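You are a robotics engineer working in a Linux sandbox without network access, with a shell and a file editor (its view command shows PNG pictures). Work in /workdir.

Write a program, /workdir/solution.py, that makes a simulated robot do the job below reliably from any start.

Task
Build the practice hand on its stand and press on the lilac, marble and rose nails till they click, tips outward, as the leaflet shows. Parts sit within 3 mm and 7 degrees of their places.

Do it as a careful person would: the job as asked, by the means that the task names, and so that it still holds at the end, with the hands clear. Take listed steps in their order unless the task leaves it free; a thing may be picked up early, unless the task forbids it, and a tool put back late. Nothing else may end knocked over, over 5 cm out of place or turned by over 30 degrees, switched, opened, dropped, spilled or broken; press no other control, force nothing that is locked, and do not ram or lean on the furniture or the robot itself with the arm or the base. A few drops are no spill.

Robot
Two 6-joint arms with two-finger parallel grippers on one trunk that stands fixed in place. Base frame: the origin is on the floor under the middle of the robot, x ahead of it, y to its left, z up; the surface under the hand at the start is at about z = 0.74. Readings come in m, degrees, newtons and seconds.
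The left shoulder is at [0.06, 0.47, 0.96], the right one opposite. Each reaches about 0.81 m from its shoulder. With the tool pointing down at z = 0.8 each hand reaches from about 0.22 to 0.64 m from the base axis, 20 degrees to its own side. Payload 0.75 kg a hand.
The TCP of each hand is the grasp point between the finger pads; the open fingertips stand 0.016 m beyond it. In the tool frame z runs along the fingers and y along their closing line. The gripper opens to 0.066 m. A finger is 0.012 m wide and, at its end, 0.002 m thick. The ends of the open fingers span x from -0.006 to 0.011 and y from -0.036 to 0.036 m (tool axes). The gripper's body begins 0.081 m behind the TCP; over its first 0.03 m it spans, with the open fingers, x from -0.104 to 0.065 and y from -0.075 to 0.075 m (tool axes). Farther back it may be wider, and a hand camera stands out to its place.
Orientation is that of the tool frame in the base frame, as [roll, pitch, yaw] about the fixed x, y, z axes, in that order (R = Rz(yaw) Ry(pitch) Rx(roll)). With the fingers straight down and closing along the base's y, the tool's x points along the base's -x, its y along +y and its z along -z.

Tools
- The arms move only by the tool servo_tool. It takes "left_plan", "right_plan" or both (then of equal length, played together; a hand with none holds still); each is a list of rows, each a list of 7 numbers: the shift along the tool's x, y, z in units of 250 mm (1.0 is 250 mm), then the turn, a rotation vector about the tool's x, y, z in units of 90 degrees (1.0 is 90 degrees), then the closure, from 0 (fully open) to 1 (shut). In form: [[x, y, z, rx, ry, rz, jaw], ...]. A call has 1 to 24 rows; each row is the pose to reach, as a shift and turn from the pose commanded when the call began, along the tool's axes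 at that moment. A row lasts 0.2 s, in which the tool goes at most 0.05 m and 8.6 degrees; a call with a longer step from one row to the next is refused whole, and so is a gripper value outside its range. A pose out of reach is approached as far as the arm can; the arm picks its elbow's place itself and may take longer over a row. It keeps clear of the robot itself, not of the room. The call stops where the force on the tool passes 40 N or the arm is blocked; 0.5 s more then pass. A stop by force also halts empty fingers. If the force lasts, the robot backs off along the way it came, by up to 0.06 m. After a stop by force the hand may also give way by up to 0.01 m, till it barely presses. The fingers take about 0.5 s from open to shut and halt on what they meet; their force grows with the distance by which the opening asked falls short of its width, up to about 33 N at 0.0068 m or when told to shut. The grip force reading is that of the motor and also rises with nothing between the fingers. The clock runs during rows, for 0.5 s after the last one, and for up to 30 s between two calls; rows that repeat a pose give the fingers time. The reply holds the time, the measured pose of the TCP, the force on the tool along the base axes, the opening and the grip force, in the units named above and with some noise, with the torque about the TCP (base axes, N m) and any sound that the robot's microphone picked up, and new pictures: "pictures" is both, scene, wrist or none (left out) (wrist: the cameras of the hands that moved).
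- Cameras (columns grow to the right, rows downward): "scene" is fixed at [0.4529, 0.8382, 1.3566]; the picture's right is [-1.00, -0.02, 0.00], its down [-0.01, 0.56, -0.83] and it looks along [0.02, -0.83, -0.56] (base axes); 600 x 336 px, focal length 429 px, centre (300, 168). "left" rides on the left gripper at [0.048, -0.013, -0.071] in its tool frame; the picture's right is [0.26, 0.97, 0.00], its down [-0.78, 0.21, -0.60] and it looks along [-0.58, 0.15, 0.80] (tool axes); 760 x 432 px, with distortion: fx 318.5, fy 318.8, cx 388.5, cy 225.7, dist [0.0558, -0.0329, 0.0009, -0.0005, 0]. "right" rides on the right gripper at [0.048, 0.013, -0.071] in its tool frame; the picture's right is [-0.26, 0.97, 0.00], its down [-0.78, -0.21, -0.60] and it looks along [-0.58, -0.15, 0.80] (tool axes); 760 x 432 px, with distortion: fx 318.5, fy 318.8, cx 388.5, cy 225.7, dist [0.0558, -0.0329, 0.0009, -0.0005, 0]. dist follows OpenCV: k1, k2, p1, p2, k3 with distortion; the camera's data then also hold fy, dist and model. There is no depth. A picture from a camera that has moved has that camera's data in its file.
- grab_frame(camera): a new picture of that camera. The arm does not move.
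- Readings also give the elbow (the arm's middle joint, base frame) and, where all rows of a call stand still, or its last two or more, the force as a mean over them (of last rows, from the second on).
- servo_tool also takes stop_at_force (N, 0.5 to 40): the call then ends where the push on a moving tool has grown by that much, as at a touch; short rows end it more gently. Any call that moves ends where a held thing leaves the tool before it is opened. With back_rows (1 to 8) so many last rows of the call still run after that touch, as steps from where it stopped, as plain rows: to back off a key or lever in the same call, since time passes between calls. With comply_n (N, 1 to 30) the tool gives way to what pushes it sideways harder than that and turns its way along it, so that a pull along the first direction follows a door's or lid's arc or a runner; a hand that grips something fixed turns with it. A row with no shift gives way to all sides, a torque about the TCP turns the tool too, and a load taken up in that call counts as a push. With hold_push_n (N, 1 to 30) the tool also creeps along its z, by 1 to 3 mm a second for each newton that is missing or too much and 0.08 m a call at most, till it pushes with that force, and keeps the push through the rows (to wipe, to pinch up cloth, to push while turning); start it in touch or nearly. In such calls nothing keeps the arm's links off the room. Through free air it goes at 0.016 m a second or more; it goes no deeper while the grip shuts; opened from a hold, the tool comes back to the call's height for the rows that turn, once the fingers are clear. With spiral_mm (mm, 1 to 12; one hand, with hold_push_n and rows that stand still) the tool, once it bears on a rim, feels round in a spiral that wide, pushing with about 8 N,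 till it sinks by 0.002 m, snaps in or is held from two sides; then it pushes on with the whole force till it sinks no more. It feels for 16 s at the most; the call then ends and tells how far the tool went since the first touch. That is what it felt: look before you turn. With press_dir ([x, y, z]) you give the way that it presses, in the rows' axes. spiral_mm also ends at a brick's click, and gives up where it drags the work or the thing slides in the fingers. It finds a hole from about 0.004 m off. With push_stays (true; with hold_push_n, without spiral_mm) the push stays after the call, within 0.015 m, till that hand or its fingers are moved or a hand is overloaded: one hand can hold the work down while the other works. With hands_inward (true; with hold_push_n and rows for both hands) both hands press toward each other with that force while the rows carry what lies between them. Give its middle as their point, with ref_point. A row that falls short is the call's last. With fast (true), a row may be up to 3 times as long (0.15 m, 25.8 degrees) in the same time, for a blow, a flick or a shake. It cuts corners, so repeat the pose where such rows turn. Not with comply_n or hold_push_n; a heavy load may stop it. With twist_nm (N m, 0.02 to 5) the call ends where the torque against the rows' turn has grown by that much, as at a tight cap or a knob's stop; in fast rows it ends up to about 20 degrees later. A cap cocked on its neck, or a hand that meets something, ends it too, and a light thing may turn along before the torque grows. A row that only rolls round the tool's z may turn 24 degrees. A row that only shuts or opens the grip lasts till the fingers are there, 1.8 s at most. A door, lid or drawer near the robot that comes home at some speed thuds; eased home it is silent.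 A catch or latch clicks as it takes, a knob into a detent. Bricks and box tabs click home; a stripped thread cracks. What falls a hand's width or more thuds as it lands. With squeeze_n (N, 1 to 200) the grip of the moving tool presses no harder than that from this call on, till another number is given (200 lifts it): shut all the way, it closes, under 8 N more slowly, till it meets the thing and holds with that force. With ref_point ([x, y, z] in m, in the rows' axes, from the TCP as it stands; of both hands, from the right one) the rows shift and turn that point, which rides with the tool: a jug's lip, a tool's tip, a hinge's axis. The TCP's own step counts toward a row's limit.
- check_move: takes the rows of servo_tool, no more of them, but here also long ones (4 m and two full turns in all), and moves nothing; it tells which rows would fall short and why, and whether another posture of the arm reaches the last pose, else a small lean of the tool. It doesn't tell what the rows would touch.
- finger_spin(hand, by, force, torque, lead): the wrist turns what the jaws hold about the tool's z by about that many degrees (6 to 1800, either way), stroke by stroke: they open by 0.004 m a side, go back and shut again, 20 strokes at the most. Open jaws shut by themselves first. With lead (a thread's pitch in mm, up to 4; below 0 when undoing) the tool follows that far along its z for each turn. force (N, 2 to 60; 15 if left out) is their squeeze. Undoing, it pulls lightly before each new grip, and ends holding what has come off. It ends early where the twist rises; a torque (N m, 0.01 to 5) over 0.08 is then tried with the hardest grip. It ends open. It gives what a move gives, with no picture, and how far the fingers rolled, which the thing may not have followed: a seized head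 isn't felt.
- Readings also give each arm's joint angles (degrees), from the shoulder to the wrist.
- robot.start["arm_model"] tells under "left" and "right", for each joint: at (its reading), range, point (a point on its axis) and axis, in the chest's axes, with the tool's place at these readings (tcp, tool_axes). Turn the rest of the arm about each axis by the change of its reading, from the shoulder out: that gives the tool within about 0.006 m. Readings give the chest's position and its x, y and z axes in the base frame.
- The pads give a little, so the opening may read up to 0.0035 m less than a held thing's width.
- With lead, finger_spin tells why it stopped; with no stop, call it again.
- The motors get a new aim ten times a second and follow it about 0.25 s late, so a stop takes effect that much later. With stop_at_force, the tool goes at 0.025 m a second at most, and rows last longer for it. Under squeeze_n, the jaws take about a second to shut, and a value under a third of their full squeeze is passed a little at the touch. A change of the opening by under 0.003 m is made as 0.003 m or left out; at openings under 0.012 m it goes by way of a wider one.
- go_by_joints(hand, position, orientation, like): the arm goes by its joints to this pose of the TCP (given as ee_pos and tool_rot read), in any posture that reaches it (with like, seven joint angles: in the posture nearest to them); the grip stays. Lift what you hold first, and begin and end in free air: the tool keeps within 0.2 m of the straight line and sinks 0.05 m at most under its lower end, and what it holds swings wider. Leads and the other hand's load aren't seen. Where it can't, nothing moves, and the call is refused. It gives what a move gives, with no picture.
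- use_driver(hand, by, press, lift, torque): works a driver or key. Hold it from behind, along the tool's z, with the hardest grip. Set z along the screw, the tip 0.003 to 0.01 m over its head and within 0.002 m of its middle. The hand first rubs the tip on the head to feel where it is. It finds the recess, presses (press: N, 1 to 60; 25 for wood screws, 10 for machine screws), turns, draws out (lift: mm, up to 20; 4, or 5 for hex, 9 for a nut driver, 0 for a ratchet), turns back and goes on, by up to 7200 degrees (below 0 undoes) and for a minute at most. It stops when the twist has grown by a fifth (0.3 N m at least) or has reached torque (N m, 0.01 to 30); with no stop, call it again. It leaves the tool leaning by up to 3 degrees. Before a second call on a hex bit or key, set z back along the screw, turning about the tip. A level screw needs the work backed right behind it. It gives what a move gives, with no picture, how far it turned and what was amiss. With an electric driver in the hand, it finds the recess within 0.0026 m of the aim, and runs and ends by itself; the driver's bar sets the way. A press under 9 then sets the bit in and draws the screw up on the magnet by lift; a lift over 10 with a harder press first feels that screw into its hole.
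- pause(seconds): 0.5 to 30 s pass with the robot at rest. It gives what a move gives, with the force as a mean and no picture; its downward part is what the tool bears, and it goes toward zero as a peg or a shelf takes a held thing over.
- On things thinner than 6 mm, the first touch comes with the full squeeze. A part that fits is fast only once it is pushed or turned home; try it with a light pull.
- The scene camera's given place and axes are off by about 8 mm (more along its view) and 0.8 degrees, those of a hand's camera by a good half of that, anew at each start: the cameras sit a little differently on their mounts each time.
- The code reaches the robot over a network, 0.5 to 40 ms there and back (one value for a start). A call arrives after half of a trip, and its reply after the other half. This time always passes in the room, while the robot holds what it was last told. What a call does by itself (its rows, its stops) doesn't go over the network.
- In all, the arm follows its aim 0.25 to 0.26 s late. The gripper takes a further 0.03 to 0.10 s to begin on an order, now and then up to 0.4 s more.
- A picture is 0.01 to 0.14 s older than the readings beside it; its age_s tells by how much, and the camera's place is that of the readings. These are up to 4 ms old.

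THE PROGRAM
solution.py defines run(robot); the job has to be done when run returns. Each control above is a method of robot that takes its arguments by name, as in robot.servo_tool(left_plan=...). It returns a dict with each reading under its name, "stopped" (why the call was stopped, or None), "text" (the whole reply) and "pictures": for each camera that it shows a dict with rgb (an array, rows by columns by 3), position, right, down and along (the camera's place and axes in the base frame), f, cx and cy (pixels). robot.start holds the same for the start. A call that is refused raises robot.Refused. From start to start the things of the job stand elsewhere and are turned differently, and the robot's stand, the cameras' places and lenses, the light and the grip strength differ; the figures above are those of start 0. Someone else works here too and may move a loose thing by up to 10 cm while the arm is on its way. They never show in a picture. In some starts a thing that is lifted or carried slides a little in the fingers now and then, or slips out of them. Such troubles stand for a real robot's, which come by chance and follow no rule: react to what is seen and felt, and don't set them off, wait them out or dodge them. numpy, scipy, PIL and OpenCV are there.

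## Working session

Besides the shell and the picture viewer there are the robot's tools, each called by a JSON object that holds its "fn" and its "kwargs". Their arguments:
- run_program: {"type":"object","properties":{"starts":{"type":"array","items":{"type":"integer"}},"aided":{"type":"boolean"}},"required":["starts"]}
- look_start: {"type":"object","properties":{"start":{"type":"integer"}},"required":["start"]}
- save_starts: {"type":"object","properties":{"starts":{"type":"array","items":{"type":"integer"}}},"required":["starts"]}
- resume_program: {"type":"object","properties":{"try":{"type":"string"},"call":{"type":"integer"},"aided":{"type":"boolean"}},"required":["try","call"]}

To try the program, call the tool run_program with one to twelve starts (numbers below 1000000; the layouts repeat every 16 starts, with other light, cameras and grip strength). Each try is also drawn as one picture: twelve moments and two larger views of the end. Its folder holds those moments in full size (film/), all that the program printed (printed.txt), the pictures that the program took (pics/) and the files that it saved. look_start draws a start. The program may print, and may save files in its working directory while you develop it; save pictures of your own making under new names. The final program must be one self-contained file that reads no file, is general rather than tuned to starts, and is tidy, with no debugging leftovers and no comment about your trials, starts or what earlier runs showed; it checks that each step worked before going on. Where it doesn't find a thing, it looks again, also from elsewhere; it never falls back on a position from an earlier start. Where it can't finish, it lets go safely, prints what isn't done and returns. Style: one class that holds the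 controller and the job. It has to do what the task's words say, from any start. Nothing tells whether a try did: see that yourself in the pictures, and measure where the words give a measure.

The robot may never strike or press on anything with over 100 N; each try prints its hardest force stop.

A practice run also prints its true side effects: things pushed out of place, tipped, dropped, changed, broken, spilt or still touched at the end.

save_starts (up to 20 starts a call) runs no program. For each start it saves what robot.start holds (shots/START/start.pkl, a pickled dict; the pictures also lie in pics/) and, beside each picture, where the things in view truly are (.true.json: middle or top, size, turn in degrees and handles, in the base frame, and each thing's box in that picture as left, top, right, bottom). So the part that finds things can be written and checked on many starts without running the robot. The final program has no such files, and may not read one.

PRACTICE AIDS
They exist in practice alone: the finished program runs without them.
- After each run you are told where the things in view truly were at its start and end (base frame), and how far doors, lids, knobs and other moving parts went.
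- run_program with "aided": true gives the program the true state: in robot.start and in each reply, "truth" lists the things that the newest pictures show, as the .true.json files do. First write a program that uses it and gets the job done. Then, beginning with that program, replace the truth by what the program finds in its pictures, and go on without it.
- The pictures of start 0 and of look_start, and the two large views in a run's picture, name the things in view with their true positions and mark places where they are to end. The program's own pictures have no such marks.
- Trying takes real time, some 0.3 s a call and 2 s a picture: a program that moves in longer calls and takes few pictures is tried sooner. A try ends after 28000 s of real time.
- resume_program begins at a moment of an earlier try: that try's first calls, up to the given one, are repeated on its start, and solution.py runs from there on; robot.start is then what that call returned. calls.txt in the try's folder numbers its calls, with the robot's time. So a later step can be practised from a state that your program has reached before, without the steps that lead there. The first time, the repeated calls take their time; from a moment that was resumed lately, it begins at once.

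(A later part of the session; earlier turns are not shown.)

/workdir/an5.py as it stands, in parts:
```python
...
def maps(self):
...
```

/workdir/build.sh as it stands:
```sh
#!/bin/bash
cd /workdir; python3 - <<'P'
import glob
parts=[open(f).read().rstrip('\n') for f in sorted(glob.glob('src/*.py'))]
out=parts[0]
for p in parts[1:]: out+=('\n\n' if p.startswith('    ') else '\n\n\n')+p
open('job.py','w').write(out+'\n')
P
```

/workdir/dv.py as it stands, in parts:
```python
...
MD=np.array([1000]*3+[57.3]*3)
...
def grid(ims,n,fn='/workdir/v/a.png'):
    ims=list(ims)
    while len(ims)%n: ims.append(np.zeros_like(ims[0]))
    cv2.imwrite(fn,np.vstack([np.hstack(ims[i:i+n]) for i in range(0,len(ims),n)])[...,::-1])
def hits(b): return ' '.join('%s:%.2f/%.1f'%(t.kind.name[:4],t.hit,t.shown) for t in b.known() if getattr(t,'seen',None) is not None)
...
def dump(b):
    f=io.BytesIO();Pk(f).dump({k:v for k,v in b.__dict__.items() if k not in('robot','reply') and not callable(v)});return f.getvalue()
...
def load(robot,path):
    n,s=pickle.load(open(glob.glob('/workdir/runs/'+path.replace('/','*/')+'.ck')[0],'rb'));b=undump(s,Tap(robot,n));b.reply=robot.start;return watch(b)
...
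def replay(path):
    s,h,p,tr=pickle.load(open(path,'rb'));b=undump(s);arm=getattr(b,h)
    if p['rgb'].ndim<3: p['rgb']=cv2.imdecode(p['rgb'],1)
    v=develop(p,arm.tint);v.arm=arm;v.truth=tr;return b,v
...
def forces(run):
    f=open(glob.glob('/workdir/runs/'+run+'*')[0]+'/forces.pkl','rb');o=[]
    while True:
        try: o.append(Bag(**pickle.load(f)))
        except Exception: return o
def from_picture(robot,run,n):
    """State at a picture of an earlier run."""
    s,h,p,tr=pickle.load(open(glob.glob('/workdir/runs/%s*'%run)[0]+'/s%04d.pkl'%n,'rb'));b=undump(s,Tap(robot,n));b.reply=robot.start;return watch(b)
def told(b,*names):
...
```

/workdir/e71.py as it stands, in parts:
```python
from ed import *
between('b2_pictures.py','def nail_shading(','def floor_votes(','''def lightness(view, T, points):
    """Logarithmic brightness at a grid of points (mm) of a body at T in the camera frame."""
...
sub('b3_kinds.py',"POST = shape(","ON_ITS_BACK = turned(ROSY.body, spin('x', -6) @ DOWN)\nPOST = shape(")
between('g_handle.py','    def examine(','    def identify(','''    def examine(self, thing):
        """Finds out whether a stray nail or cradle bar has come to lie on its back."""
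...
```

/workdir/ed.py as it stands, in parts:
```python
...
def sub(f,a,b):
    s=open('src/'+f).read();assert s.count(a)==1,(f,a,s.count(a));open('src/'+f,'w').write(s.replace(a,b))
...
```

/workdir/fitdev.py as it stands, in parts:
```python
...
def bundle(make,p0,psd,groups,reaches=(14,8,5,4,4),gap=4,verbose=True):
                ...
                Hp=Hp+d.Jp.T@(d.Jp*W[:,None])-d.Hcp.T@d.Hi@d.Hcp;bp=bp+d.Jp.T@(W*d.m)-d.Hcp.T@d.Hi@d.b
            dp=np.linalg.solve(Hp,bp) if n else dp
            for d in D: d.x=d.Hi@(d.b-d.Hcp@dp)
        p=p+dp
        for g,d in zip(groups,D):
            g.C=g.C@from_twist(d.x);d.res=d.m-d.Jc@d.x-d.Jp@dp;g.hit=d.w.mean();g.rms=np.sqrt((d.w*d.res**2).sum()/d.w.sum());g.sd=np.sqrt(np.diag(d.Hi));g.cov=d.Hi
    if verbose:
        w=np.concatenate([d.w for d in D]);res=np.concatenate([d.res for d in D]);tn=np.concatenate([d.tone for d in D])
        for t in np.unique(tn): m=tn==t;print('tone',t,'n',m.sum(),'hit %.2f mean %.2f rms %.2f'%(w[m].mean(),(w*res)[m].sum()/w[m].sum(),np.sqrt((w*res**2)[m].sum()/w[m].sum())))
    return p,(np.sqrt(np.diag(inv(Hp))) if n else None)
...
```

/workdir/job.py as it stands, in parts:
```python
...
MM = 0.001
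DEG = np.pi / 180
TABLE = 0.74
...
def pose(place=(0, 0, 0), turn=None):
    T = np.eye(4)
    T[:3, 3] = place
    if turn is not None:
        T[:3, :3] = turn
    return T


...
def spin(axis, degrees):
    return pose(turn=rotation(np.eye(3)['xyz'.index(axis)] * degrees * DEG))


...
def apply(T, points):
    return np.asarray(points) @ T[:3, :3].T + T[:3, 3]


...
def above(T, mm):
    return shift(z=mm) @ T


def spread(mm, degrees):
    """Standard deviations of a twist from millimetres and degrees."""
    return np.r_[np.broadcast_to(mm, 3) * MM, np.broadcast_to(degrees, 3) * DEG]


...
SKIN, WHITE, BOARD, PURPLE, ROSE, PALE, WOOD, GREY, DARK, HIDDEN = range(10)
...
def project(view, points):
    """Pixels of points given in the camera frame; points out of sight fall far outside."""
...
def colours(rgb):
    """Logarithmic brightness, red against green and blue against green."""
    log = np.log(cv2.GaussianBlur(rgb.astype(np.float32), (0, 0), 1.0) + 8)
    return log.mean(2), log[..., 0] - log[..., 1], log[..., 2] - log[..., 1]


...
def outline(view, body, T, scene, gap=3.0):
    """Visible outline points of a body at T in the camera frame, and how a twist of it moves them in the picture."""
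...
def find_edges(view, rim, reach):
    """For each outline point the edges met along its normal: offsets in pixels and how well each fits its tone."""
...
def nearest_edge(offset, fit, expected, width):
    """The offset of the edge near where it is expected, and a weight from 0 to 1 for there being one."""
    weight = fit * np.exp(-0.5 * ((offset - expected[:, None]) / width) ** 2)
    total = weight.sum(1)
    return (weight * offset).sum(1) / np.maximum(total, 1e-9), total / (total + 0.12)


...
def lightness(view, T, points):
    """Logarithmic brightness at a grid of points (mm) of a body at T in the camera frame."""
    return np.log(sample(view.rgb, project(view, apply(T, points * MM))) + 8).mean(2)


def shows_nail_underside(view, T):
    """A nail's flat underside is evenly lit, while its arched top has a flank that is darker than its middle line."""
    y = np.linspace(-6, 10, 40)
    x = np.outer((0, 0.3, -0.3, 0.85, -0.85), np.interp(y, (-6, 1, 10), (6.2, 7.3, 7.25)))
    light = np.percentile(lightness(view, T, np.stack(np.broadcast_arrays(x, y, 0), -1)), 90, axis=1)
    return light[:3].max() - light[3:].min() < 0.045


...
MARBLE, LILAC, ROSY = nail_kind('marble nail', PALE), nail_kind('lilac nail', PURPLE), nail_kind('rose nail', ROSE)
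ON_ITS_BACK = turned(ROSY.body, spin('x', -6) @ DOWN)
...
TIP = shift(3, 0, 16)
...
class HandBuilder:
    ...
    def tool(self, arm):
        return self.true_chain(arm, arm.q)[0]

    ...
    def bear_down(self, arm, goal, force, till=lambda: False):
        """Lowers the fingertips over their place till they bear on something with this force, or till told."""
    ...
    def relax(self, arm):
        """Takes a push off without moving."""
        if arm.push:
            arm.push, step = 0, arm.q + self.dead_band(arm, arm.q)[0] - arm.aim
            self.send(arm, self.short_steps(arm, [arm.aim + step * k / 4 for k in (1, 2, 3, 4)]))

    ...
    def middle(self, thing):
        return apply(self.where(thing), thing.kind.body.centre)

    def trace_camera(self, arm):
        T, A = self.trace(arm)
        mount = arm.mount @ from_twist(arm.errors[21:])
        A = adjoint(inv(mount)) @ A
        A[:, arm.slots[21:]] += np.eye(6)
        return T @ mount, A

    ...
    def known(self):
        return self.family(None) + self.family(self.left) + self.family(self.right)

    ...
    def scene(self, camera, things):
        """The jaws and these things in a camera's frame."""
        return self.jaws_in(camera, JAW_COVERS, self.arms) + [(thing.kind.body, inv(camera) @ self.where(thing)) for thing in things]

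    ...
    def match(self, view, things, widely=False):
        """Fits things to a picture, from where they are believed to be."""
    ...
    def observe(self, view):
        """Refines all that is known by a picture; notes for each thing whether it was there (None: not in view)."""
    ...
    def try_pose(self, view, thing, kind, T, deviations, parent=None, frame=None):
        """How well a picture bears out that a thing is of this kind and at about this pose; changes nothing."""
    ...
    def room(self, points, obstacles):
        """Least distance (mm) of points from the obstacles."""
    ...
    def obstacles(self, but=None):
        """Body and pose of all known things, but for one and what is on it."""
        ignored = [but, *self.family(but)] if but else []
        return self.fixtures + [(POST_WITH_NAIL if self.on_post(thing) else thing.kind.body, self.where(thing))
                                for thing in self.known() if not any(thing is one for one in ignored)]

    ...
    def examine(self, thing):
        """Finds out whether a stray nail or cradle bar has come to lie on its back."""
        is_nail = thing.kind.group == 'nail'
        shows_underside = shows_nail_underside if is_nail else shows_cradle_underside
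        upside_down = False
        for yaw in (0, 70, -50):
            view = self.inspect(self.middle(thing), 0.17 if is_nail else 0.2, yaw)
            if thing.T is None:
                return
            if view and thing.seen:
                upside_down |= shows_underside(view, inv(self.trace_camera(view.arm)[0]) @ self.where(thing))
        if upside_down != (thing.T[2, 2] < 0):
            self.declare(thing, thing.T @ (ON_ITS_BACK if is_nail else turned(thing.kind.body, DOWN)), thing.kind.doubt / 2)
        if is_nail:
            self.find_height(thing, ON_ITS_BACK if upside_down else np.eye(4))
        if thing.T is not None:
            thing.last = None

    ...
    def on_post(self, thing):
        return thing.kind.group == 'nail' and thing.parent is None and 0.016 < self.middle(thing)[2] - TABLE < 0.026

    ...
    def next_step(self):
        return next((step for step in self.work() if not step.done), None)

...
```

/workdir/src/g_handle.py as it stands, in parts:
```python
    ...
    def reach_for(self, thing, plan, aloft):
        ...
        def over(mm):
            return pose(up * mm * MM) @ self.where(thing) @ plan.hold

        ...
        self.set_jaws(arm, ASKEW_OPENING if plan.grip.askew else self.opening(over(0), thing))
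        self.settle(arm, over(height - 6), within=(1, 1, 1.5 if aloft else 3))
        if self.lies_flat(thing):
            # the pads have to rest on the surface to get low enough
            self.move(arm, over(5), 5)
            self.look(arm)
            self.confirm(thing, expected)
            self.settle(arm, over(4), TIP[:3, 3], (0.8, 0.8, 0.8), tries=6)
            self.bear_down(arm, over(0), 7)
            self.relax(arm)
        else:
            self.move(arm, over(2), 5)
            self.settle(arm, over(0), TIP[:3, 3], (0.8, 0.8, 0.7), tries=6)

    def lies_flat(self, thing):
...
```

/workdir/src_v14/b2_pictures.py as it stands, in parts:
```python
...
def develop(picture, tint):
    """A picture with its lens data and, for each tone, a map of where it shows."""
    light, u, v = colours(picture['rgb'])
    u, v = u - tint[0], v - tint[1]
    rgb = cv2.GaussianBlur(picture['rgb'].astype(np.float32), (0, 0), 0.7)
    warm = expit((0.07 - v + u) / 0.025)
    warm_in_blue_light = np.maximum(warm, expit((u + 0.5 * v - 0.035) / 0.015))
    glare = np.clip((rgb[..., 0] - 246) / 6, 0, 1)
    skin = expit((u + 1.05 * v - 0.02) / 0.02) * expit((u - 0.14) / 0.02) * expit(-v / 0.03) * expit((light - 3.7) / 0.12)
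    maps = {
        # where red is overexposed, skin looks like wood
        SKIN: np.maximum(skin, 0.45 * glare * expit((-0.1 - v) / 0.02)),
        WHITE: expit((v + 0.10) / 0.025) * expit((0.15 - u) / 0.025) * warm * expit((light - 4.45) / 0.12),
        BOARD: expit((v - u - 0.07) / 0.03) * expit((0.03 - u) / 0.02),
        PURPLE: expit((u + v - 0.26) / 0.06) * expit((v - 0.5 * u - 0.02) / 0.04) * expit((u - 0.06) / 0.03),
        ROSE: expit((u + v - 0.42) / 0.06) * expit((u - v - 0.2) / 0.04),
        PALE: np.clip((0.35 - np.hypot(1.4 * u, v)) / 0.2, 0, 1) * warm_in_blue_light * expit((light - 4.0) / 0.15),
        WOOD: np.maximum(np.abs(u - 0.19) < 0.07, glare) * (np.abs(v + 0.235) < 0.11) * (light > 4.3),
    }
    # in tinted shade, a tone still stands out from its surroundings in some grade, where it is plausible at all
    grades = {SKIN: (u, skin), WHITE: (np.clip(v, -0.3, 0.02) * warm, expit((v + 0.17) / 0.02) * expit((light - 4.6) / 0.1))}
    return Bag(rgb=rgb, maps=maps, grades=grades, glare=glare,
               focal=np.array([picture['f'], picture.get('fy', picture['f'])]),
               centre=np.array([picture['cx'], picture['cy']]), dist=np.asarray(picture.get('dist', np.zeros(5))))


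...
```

View /workdir/v/a.png

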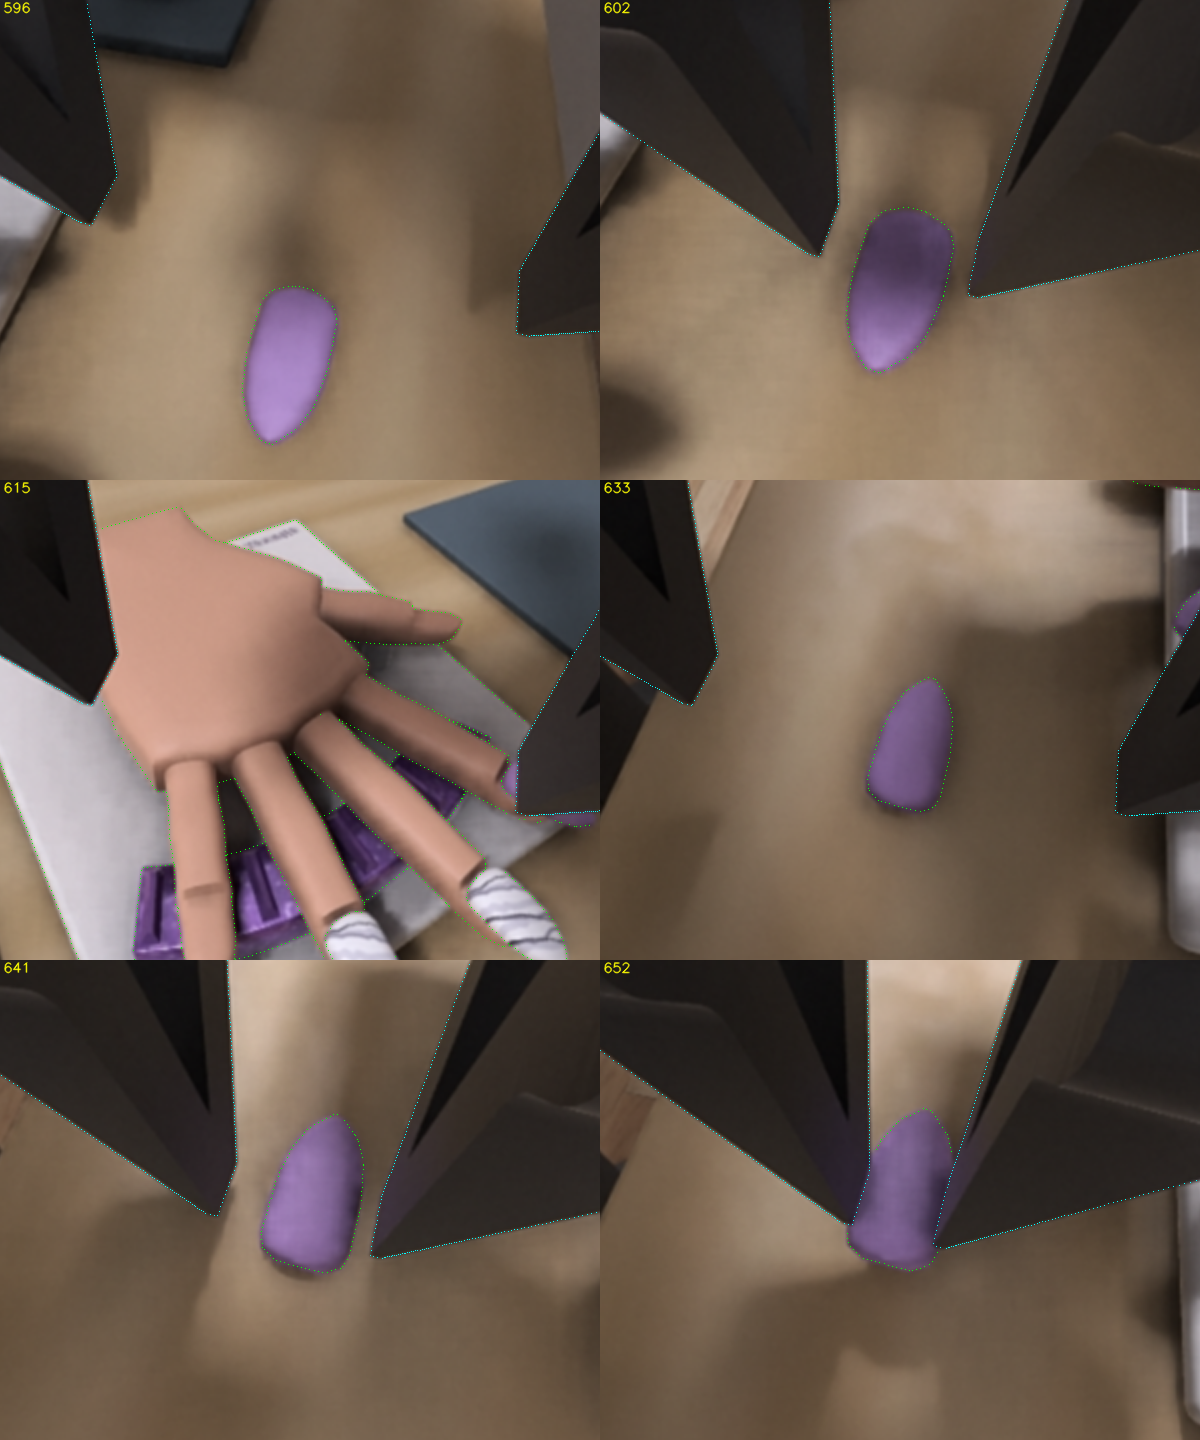

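```bash
cd /workdir && cat > an10.py <<'E'
from dv import *
for pre in sys.argv[1:]:
  for run in sorted(glob.glob('runs/%s*'%pre)):
    try: F=forces(run[5:])
    except Exception: continue
    for i,c in enumerate(F[:-6]):
        if 'reach_for' in c.who and 'bear_down' in c.who and 'bear_down' not in F[i+1].who:
            z=lambda c:apply(c.tool,TIP[:3,3])[2]*1e3
            k=i
            while 'bear_down' in F[k].who: k-=1
            G=[x for x in F[i+1:i+6] if 'grasp' in x.who]
            print(run[-3:],c.n,c.arm[0],'n%d'%(i-k),'F %.1f'%c.f[2],'z %.1f'%z(c),' '.join('%+.1f/%.1f(%.0f)'%(z(x)-z(c),x.w,x.f[2]) for x in G))
E
python3 an10.py 092 093
```

```text
149 664 l n3 F 7.0 z 741.8 +0.1/23.2(-1) +0.1/12.7(-0) +0.1/12.7(0) +0.3/13.5(0)
150 754 l n2 F 10.3 z 741.3 +1.3/23.2(0) +1.4/12.4(1) +1.4/12.4(0) +1.4/13.0(1)
150 807 l n2 F 7.1 z 741.9 +0.1/20.1(0) +0.1/13.0(-0) +0.0/13.0(0) +0.3/13.3(0)
150 853 l n3 F 8.1 z 750.5 +0.4/22.9(-0) +0.9/12.7(-0) +0.8/12.7(0) +0.4/13.3(1)
150 896 l n4 F 7.4 z 746.2 +0.2/45.0(1) +0.5/12.7(0) +0.6/12.7(0) +0.7/13.3(1)
150 940 l n4 F 10.2 z 746.0 +0.3/45.6(1) +0.3/12.7(0) +0.3/12.7(-1) +0.3/13.3(0)
150 983 l n4 F 6.4 z 746.6 +0.2/23.2(-0) +0.3/13.0(1) +0.4/13.0(1) +0.5/13.6(-0)
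150 1067 l n4 F 9.0 z 746.9 +0.2/23.2(-1) +0.7/12.7(0) +0.9/12.7(-0) +0.9/13.3(0)
158 609 l n3 F 10.0 z 741.4 +0.1/22.7(3) +0.3/12.8(1) +0.3/12.8(0) +0.3/13.4(-0)
159 528 l n3 F 11.1 z 740.5 +0.5/23.4(-0) +0.4/12.5(0) +0.6/12.5(0) +0.9/13.1(0)
159 707 l n3 F 8.0 z 740.5 -0.0/23.0(-1) -0.0/12.8(-0) -0.0/12.8(0) -0.0/13.4(0)
160 593 l n2 F 5.6 z 741.4 -0.1/23.1(-2) -0.0/12.7(0) +0.1/12.7(-0) +0.2/13.3(0)
161 498 l n3 F 10.1 z 740.9 -0.0/23.5(-1) +0.2/12.7(-0) +0.3/12.7(1) +0.5/13.2(1)
161 739 l n4 F 7.8 z 740.8 -0.0/23.0(-0) -0.1/12.7(2) -0.1/12.7(1) -0.1/13.2(0)
162 525 l n3 F 6.7 z 741.0 +0.0/23.2(-0) +0.1/12.5(-1) +0.2/12.5(1) +0.3/13.3(-0)
162 703 l n3 F 5.7 z 740.8 -0.0/22.8(-1) +0.1/12.5(0) +0.2/12.5(1) +0.4/13.3(0)
163 510 r n4 F 14.0 z 746.3 +0.4/44.5(2) +0.5/0.0(1) +0.5/0.0(0) +0.6/25.0(0)
163 544 l n3 F 6.4 z 741.3 +1.1/20.7(0) +4.7/0.0(-0) +4.8/0.0(-0) +4.9/25.0(0)
163 575 l n3 F 5.8 z 743.3 +0.4/20.2(1) +1.8/0.0(2) +1.8/0.0(2) +1.9/24.8(0)
188 926 r n3 F 10.6 z 746.3 +1.4/22.9(0) +1.4/13.0(3) +1.4/13.0(2) +1.5/13.7(1)
188 978 r n3 F 8.0 z 750.0 +0.1/23.3(1) +0.4/12.4(1) +0.5/12.4(-0) +0.5/13.0(0)
188 1010 r n4 F 12.0 z 746.0 +0.3/44.7(-1) +0.1/13.0(2) +0.1/13.0(0) +0.4/13.2(1)
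188 1049 r n3 F 6.3 z 746.5 -0.0/44.7(4) +0.2/12.8(-0) +0.2/12.8(0) +0.1/13.4(-1)
188 1095 r n3 F 7.9 z 749.9 +0.2/23.5(1) +0.7/12.8(-1) +0.7/12.8(-0) +0.4/13.4(1)
188 1142 r n4 F 11.1 z 745.9 +0.2/23.1(3) +0.4/13.2(-0) +0.3/13.2(-0) +0.3/13.7(0)
188 1186 r n3 F 7.7 z 749.0 +0.4/23.3(0) +0.6/0.0(0) +0.7/0.0(-0) +0.4/25.0(-1)
188 1223 r n4 F 10.0 z 745.3 +0.1/44.5(4) +0.3/12.8(2) +0.3/12.8(1) +0.3/13.4(3)
188 1273 r n4 F 6.5 z 746.5 +0.2/23.3(1) +0.2/12.8(0) +0.4/12.8(0) +0.6/13.4(-0)
188 1473 l n2 F 6.7 z 751.0 +0.2/20.2(-0) +1.0/13.0(-0) +1.2/13.0(0) +1.0/13.7(0)
188 1518 l n3 F 6.7 z 753.3 +0.2/23.3(-1) +0.9/12.0(1) +0.9/12.0(-1) +0.9/12.4(0)
188 1560 l n4 F 10.0 z 748.3 +0.2/22.9(-1) +0.5/12.8(0) +0.6/12.8(-1) +0.9/13.4(1)
204 649 r n2 F 9.0 z 741.6 +0.1/19.5(1) +0.2/12.6(1) +0.2/12.6(1) +0.2/13.2(2)
204 687 r n2 F 7.1 z 748.9 +0.1/22.8(2) +0.3/12.6(2) +0.4/12.6(2) +0.4/13.3(1)
204 730 r n4 F 8.0 z 745.2 +0.2/22.9(-1) +0.0/13.0(0) +0.4/13.0(-0) +0.5/13.6(1)
204 822 r n4 F 6.8 z 740.8 +0.2/23.3(-0) +1.0/12.8(1) +1.3/12.8(0) +1.5/13.4(1)
204 888 r n4 F 7.4 z 741.2 +0.1/44.8(-0) +0.4/11.9(1) +0.3/11.9(-1) +1.0/12.6(0)
204 927 r n3 F 9.1 z 748.8 +0.3/23.0(-1) +0.2/12.8(0) +0.2/12.8(-0) +0.5/13.4(-1)
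204 975 r n4 F 14.3 z 745.9 +1.5/23.0(-2) +7.3/0.0(1) +7.2/0.0(1) +6.9/25.0(1)
204 1036 r n3 F 7.4 z 745.6 +0.5/22.9(0) +0.0/12.8(1) +0.0/12.8(-1) +0.1/13.4(0)
204 1188 r n3 F 8.9 z 740.7 +2.8/23.2(0) +4.1/0.0(-0) +4.1/0.0(-0) +4.1/25.0(0)
150 607 l n3 F 5.9 z 740.6 +2.9/23.2(-1) +5.3/0.0(-1) +5.4/0.0(-0) +5.3/25.1(0)
150 646 l n3 F 8.0 z 741.2 +1.4/23.9(-2) +1.6/12.1(0) +1.7/12.1(0) +1.2/12.7(-0)
163 457 l n3 F 9.7 z 741.2 +0.1/23.0(-1) +0.2/12.8(1) +0.2/12.8(-0) +0.4/13.3(-0)
163 616 l n3 F 5.7 z 741.1 +0.1/23.2(0) +0.1/12.8(0) +0.2/12.8(0) +0.3/13.3(-0)
164 618 l n3 F 7.5 z 740.8 +0.4/22.9(-0) +0.6/12.5(0) +0.8/12.5(1) +0.9/13.2(0)
164 788 l n3 F 6.7 z 740.9 +0.1/23.1(-1) +0.4/12.8(0) +0.6/12.8(0) +1.1/13.2(-0)
165 578 l n4 F 5.6 z 741.5 -0.1/23.4(3) -0.1/12.8(0) -0.1/12.8(0) -0.1/13.4(1)
167 547 l n3 F 5.7 z 741.3 +1.2/23.2(-1) +1.3/12.4(1) +1.4/12.4(-0) +1.5/13.0(0)
167 720 l n4 F 14.4 z 741.1 +0.3/23.2(4) +0.6/12.7(0) +0.5/12.7(-0) +0.6/13.3(0)
168 530 l n3 F 8.5 z 740.7 +0.4/23.0(0) +0.5/12.8(-0) +0.5/12.8(-0) +0.6/13.4(0)
168 709 l n3 F 6.3 z 741.1 +0.1/23.4(0) -0.0/12.8(2) +0.1/12.8(1) +0.1/13.4(1)
169 607 l n4 F 8.5 z 741.6 -0.2/23.2(-2) -0.1/12.7(-1) +0.0/12.7(1) +0.1/13.3(0)
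170 471 l n4 F 10.7 z 741.3 +0.2/23.2(-0) +0.5/12.7(0) +0.7/12.7(0) +0.8/13.3(-0)
170 645 l n3 F 6.8 z 741.2 +0.1/23.2(-1) +0.0/12.7(-0) +0.0/12.7(0) +0.0/13.3(0)
171 480 l n3 F 11.3 z 741.6 +0.1/23.0(3) +0.1/12.6(2) +0.1/12.6(2) +0.2/13.2(0)
171 654 l n4 F 10.5 z 741.4 +0.2/23.2(-1) +0.4/12.9(0) +0.4/12.9(-1) +0.6/13.4(-0)
```

```bash
cd /workdir && python3 - <<'E'
from ed import *
sub('g_handle.py',"""            self.bear_down(arm, over(0), 7)
            self.relax(arm)
""","""            self.bear_down(arm, over(0), 7)
            touch = self.tool(arm)[2, 3]
            self.relax(arm)
            if self.tool(arm)[2, 3] > touch + 0.8 * MM:
                self.bear_down(arm, over(0), 4)
""")
E
./build.sh; cat > t4.py <<'E'
from dv import *
ims=[]
for a in sys.argv[1:]:
    run,n=a.split(':');b,v=replay(glob.glob('runs/'+run+'*')[0]+'/s%04d.pkl'%int(n))
    t=min((t for t in b.known() if t.kind is MARBLE and t.parent is None),key=lambda t:b.middle(t)[2])
    cam=b.trace_camera(v.arm)[0];c=project(v,apply(inv(cam),b.middle(t)));f=b.match(v,[t]);print(a,'hit %.2f'%f.hits[0],v.arm.tint)
    x,y=int(c[0]),int(c[1]);cut=lambda im:cv2.resize(cv2.getRectSubPix(np.clip(im,0,255).astype(np.uint8),(100,100),(x,y)),None,fx=2.5,fy=2.5)
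    light,u,w=colours(v.rgb);u=u-v.arm.tint[0];w=w-v.arm.tint[1]
    g=lambda m:np.repeat(m[...,None],3,2)
    ims+=[cut(v.rgb),cut(g(v.maps[PALE]*255)),cut(g(128+u*400)),cut(g(128+w*400))]
    print('  in  l %.2f u %.2f v %.2f'%tuple(np.median(m[y-4:y+5,x-4:x+5]) for m in (light,u,w)),' out l %.2f u %.2f v %.2f'%tuple(np.median(m[max(y-45,0):y+45,max(x-45,0):x+45]) for m in (light,u,w)))
grid(ims,4)
E
python3 t4.py 092_start204:1118 092_start204:1135 092_start204:1152
```

```text
092_start204:1118 hit 0.38 (np.float32(0.048819363), np.float32(-0.08449568))
  in  l 5.03 u 0.02 v 0.12  out l 4.90 u 0.10 v -0.08
092_start204:1135 hit 0.39 (np.float32(0.048819363), np.float32(-0.08449568))
  in  l 5.05 u 0.02 v 0.11  out l 4.92 u 0.11 v -0.08
092_start204:1152 hit 0.35 (np.float32(0.048819363), np.float32(-0.08449568))
  in  l 5.07 u 0.02 v 0.12  out l 4.95 u 0.09 v -0.06
```

View /workdir/v/a.png

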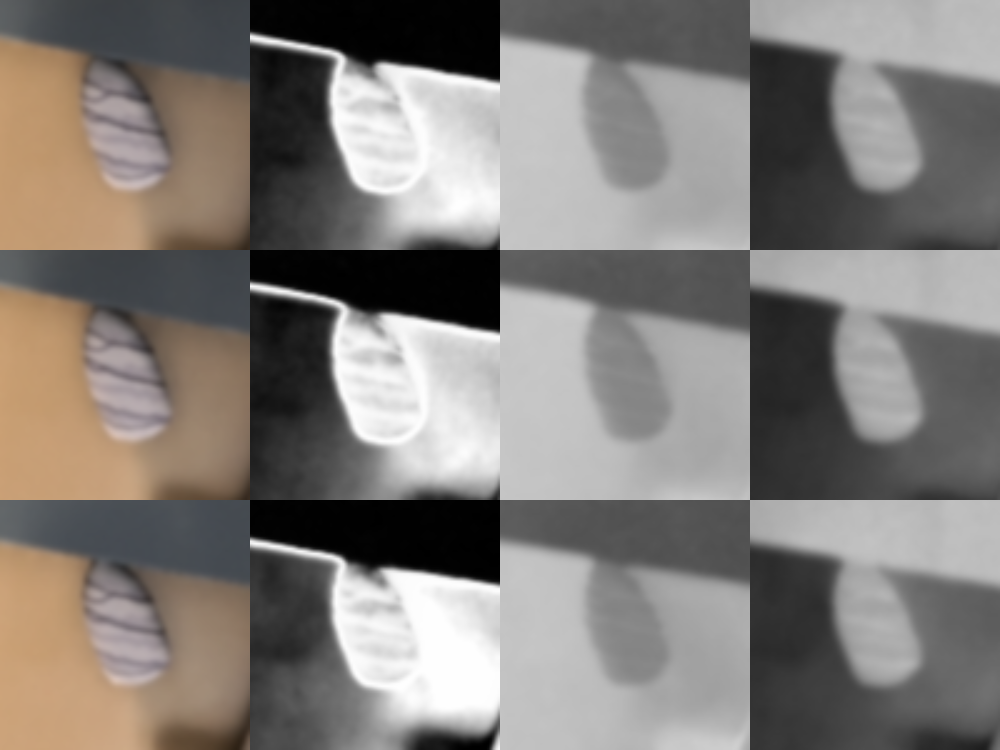

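```bash
cd /workdir && python3 - <<'E'
from ed import *
sub('b2_pictures.py',"""    grades = {SKIN: (u, skin), WHITE: (np.clip(v, -0.3, 0.02) * warm, expit((v + 0.17) / 0.02) * expit((light - 4.6) / 0.1))}
""","""    grades = {SKIN: (u, skin), PALE: (0.7 * (v - u), maps[PALE]),
              WHITE: (np.clip(v, -0.3, 0.02) * warm, expit((v + 0.17) / 0.02) * expit((light - 4.6) / 0.1))}
""")
E
./build.sh; python3 t4.py 092_start204:1118 092_start204:1135 092_start204:1152 | grep hit; cat > t5.py <<'E'
from dv import *
import random
random.seed(1)
P=sorted(glob.glob('runs/093*/s0[4-8]*.pkl'));random.shuffle(P);R=[]
for p in P[:170]:
    b,v=replay(p)
    for t in b.known():
        if t.kind is MARBLE:
            f=b.match(v,[t])
            if len(f.rims[0].J)<30: continue
            g=v.grades.pop(PALE);f0=b.match(v,[t]);v.grades[PALE]=g
            where='held' if any(a.load is t for a in b.arms) else 'finger' if t.parent else 'post' if b.on_post(t) else 'table'
            R.append((where,f0.hits[0],f.hits[0],*((f.twists[0]-f0.twists[0])*MD)))
for w in 'held','finger','post','table':
    A=np.array([r[1:] for r in R if r[0]==w]);print(w,len(A),'old',np.percentile(A[:,0],[0,5,25,50]).round(2).tolist(),'new',np.percentile(A[:,1],[0,5,25,50]).round(2).tolist(),'rms',np.sqrt((A[:,2:]**2).mean(0)).round(2).tolist(),'max',np.abs(A[:,2:]).max(0).round(2).tolist())
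E
time python3 t5.py
```

```text
092_start204:1118 hit 0.72 (np.float32(0.048819363), np.float32(-0.08449568))
092_start204:1135 hit 0.72 (np.float32(0.048819363), np.float32(-0.08449568))
092_start204:1152 hit 0.67 (np.float32(0.048819363), np.float32(-0.08449568))
held 13 old [0.76, 0.76, 0.79, 0.82] new [0.76, 0.78, 0.8, 0.83] rms [0.0, 0.0, 0.01, 0.02, 0.01, 0.01] max [0.01, 0.01, 0.02, 0.05, 0.02, 0.03]
finger 138 old [0.59, 0.7, 0.81, 0.84] new [0.72, 0.75, 0.82, 0.85] rms [0.05, 0.05, 0.06, 0.04, 0.06, 0.09] max [0.3, 0.39, 0.47, 0.25, 0.44, 0.56]
post 12 old [0.63, 0.64, 0.72, 0.79] new [0.71, 0.72, 0.76, 0.83] rms [0.01, 0.02, 0.01, 0.08, 0.03, 0.05] max [0.01, 0.04, 0.02, 0.23, 0.08, 0.16]
table 9 old [0.47, 0.58, 0.81, 0.84] new [0.57, 0.64, 0.82, 0.86] rms [0.02, 0.02, 0.01, 0.1, 0.05, 0.04] max [0.05, 0.07, 0.03, 0.29, 0.12, 0.08]
real	0m24.470s
user	0m23.993s
sys	0m0.186s
```

```bash
cd /workdir && cat > t6.py <<'E'
from dv import *
import job
ims=[];out=[]
for run in sorted(sum((glob.glob('runs/%s*'%a) for a in sys.argv[1:]),[])):
    try: F=forces(run[5:])
    except Exception: continue
    for c in F:
        if 'examine' in c.who and c.who[-1]=='snap' or 'examine' in c.who and 'snap' in c.who:
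            p=run+'/s%04d.pkl'%c.n
            if not os.path.exists(p): continue
            b,v=replay(p);b.observe(v);st=b.next_step()
            ts=[t for t in b.known() if t.kind is st.kind and t.last is not None and t.seen]
            if not ts or st.kind.group!='nail' or not v.truth: continue
            t=ts[0];tr=[x for x in v.truth if 'nail' in x['name'] and norm(x['centre']-b.middle(t))<0.015]
            if not tr: continue
            T=inv(b.trace_camera(v.arm)[0])@b.where(t)
            out.append(dict(run=run[5:],n=c.n,kind=t.kind.name,tilt=tr[0]['tilt'],z=tr[0]['centre'][2],low='find_height' in c.who,up=t.T[2,2],says=bool(shows_nail_underside(v,T)),T=T,W=b.where(t)))
pickle.dump(out,open('under.pkl','wb'))
from itertools import groupby
for k,g in groupby(out,key=lambda o:(o['run'],o['kind'],o['tilt']>90,o['n']//40)):
    g=list(g);print(k[:3],'z',g[0]['z'],'tilt',g[0]['tilt'],' '.join('%d%s%s'%(o['n'],'L'*o['low'],'+' if o['says'] else '-') for o in g))
E
python3 t6.py 08 092 093 | awk '/True/ || /\+/' ; python3 - <<'E'
import pickle;o=pickle.load(open('/workdir/under.pkl','rb'));print(len(o),sum(x['tilt']>90 for x in o))
E
```

```text
('092_start150', 'lilac nail', True) z 0.742 tilt 174 787- 789+ 792- 795L-
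('092_start150', 'lilac nail', True) z 0.748 tilt 174 829+ 831+ 834- 836L+
('092_start188', 'lilac nail', True) z 0.752 tilt 174 870- 872- 874- 877L-
('092_start188', 'lilac nail', True) z 0.748 tilt 174 900+ 902+ 905+ 908L-
('092_start188', 'lilac nail', True) z 0.748 tilt 174 951+ 953+ 956+ 958L+
('092_start188', 'lilac nail', True) z 0.748 tilt 174 989+ 991+ 994+ 996L-
('092_start188', 'lilac nail', True) z 0.748 tilt 174 1030+ 1032- 1035- 1037L-
('092_start188', 'lilac nail', True) z 0.748 tilt 174 1070+ 1072+ 1075+ 1077L+
('092_start188', 'lilac nail', True) z 0.748 tilt 174 1118+
('092_start188', 'lilac nail', True) z 0.748 tilt 174 1120+ 1123+ 1126L+
('092_start188', 'lilac nail', True) z 0.748 tilt 174 1165+ 1167+ 1170+ 1173L+
('092_start188', 'rose nail', True) z 0.752 tilt 174 1368- 1370- 1372- 1375L+
('092_start188', 'rose nail', True) z 0.752 tilt 174 1401- 1403- 1406- 1409L- 1433- 1435+ 1438-
('092_start188', 'rose nail', True) z 0.752 tilt 174 1441L+
('092_start188', 'rose nail', True) z 0.748 tilt 174 1496+ 1498+ 1501- 1503L+
('092_start204', 'marble nail', True) z 0.742 tilt 174 564- 566- 569- 572L- 597- 599-
('092_start204', 'marble nail', True) z 0.742 tilt 174 602- 629- 631- 634- 637L-
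('092_start204', 'marble nail', True) z 0.748 tilt 174 669- 671- 673+ 675L-
('092_start204', 'marble nail', True) z 0.742 tilt 174 798-
('092_start204', 'marble nail', True) z 0.742 tilt 174 800- 803- 806L-
('092_start204', 'marble nail', True) z 0.742 tilt 174 861- 863- 866+ 869L-
('092_start204', 'marble nail', True) z 0.748 tilt 174 907+ 909- 912- 915L+
314 83
```

```bash
cd /workdir && cat > t7.py <<'E'
from dv import *
O=pickle.load(open('under.pkl','rb'))
for o in O:
    b,v=replay('runs/%s/s%04d.pkl'%(o['run'],o['n']));b.observe(v);st=b.next_step()
    t=min((t for t in b.known() if t.kind is st.kind),key=lambda t:norm(b.where(t)[:3,3]-o['W'][:3,3]))
    W=t.T;m=b.middle(t);flat=spin('z',np.arctan2(-W[0,1],W[1,1])/DEG);r=[]
    for side in np.eye(4),ON_ITS_BACK:
        T=flat@side;T=pose(m-apply(T,t.kind.body.centre))@T
        tr=b.try_pose(v,t,t.kind,T,spread((3,3,3),(1.5,1.5,4)));F=tr.fitted
        cam=b.trace_camera(v.arm)[0];C=inv(cam)@F;sc=b.scene(cam,[x for x in b.known() if x is not t]);rim=outline(v,t.kind.body,C,sc+[(t.kind.body,C)],1.5)
        if len(rim.J)<10: r.append((0,9,C,0));continue
        off,w=nearest_edge(*find_edges(v,rim,5),np.zeros(len(rim.J)),2.5)
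        A=np.c_[rim.J[:,[0,1,2,5]],np.ones(len(off))]*np.sqrt(w)[:,None];y=off*np.sqrt(w);res=y-A@np.linalg.lstsq(A,y,rcond=None)[0]
        r.append((tr.score,np.sqrt((res**2).sum()/w.sum()),C,rim.shown))
    o['fit']=r;o['rgb']=None
    c=project(v,apply(inv(cam),m));o['c']=c;o['crop']=cv2.getRectSubPix(np.clip(v.rgb,0,255).astype(np.uint8),(110,110),(float(c[0]),float(c[1])))
    for k in 0,1:
        y=np.linspace(-6,10,40);x=np.outer(np.linspace(-1,1,21),np.interp(y,(-6,1,10),(6.2,7.3,7.25)))
        o['L%d'%k]=lightness(v,r[k][2],np.stack(np.broadcast_arrays(x,y,0 if k else 4.2*np.sqrt(1-0.85*np.linspace(-1,1,21)[:,None]**2)),-1))
pickle.dump(O,open('under2.pkl','wb'))
for low in False,True:
  for back in False,True:
    G=[o for o in O if o['low']==low and (o['tilt']>90)==back]
    print('low',low,'back',back,len(G),'dscore',np.percentile([o['fit'][1][0]-o['fit'][0][0] for o in G],[0,10,50,90,100]).round(3).tolist(),'logres',np.percentile([np.log(o['fit'][0][1]/o['fit'][1][1]) for o in G],[0,10,25,50,75,90,100]).round(2).tolist())
E
time python3 t7.py; grep -n "def nail_shape" -A16 src/b1_shapes.py
```

```text
low False back False 176 dscore [-0.078, -0.049, -0.015, 0.005, 0.043] logres [-0.96, -0.49, -0.39, -0.2, -0.05, 0.04, 0.19]
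low False back True 63 dscore [-0.069, -0.024, 0.0, 0.011, 0.029] logres [-0.67, -0.21, -0.1, 0.02, 0.16, 0.29, 0.41]
low True back False 55 dscore [-0.262, -0.207, -0.119, -0.047, 0.006] logres [-1.43, -1.11, -0.9, -0.56, -0.26, 0.2, 0.92]
low True back True 20 dscore [-0.016, 0.032, 0.095, 0.17, 0.239] logres [-0.47, 0.19, 0.32, 0.39, 0.61, 0.78, 0.84]
86:def nail_shape(tone):
87-    """A nail with its tip at -y."""
88-    sections = (13.45, 3.9, 3.8), (12, 6.4, 4.5), (10, 7.25, 4.9), (1, 7.3, 5.3), (-6, 6.2, 4.5), (-10, 4.4, 3.6), (-13.45, 1.05, 1.8)
89-    arch = (1, 0), (0.98, 0.3), (0.85, 0.68), (0.45, 0.97)
90-    return shape(([(side * across * width, y, up * top) for y, width, top in sections for across, up in arch for side in (1, -1)], tone))
91-
92-
93-def jaw_shape(side, tone, margin):
94-    """A jaw with its inner face at y = 0."""
95-    blade = np.array([(8, 0, 16), (-1.9, 0, 16), (8, 1.75, 16), (-1.9, 1.75, 16),
96-                      (19, 5.6, -42), (19.7, 26.8, -42), (-22.6, 5.6, -42), (-22.6, 13, -42)])
97-    blade += margin * np.array([(1, -1, 1), (-1, -1, 1), (1, 1, 1), (-1, 1, 1), (1, -1, 0), (1, 1, 0), (-1, -1, 0), (-1, 1, 0)])
98-    root = [(15.5 + 13 * np.cos(a * DEG), y, 13 * np.sin(a * DEG) - 51.3) for a in range(-40, 101, 20) for y in (4.5, 33)]
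99-    root += [(-22, 4.5, -40), (-33, 5, -68), (-33, 33, -68)]
100-    return shape((blade * (1, side, 1), tone), (np.array(root) * (1, side, 1), HIDDEN))
101-
102-
real	2m28.879s
user	2m26.905s
sys	0m0.825s
```

```bash
cd /workdir && cat > t8.py <<'E'
from dv import *
O=[o for o in pickle.load(open('under.pkl','rb')) if o['low']]
R=[]
for o in O:
    b,v=replay('runs/%s/s%04d.pkl'%(o['run'],o['n']));st=b.next_step()
    nail=min((t for t in b.known() if t.kind is st.kind),key=lambda t:norm(b.where(t)[:3,3]-o['W'][:3,3]));T=nail.T;play=spread((2, 2, 1.5), (1, 1, 4));r=[]
    for side in np.eye(4),ON_ITS_BACK:
        flat=pose([*T[:2, 3], TABLE]) @ spin('z', np.arctan2(-T[0, 1], T[1, 1]) / DEG) @ side
        trials = [b.try_pose(v, nail, nail.kind, above(flat, height), play) for height in range(-2, 23, 4)]
        best = max(trials, key=lambda trial: trial.score * (b.room(trial.middle[None], b.obstacles(nail)) > 0.5));r.append(best)
    R.append((r[1].score-r[0].score,o['tilt']>90,o['run'][-3:],o['n'],o['kind'][:3],round(r[0].score,2),round(r[0].shown,2),round(o['z']*1e3),round(r[o['tilt']>90].middle[2]*1e3,1)))
R.sort()
print([round(float(r[0]),2) for r in R if not r[1]]);print([round(float(r[0]),2) for r in R if r[1]])
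for r in R:
    if abs(r[0])<0.04: print(*r)
E
time python3 t8.py
```

```text
[-0.73, -0.43, -0.37, -0.37, -0.31, -0.31, -0.28, -0.26, -0.26, -0.25, -0.24, -0.24, -0.22, -0.21, -0.18, -0.18, -0.17, -0.16, -0.15, -0.15, -0.15, -0.15, -0.14, -0.14, -0.14, -0.14, -0.13, -0.12, -0.12, -0.11, -0.11, -0.11, -0.1, -0.1, -0.1, -0.1, -0.1, -0.1, -0.09, -0.09, -0.09, -0.09, -0.09, -0.08, -0.08, -0.07, -0.07, -0.07, -0.07, -0.06, -0.03, -0.02, -0.01, 0.02, 0.03]
[-0.07, -0.06, -0.01, 0.03, 0.04, 0.05, 0.07, 0.07, 0.08, 0.09, 0.09, 0.11, 0.11, 0.12, 0.14, 0.14, 0.14, 0.15, 0.19, 0.25]
-0.026378073607144725 False 204 1133 mar 0.51 1.0 742 742.8
-0.02342412024022711 False 204 1167 mar 0.5 1.0 742 741.7
-0.014357812800101621 False 150 1050 lil 0.74 1.0 748 748.5
-0.007125106688707361 True 204 637 mar 0.49 0.88 742 741.3
0.02097843310580305 False 204 1116 mar 0.51 1.0 742 741.9
0.032874262418530864 False 204 1150 mar 0.48 1.0 742 741.5
0.03477020499530126 True 188 1126 lil 0.62 1.0 748 747.2
0.03607923806368163 True 204 806 mar 0.59 1.0 742 739.9
real	0m28.198s
user	0m27.831s
sys	0m0.320s
```

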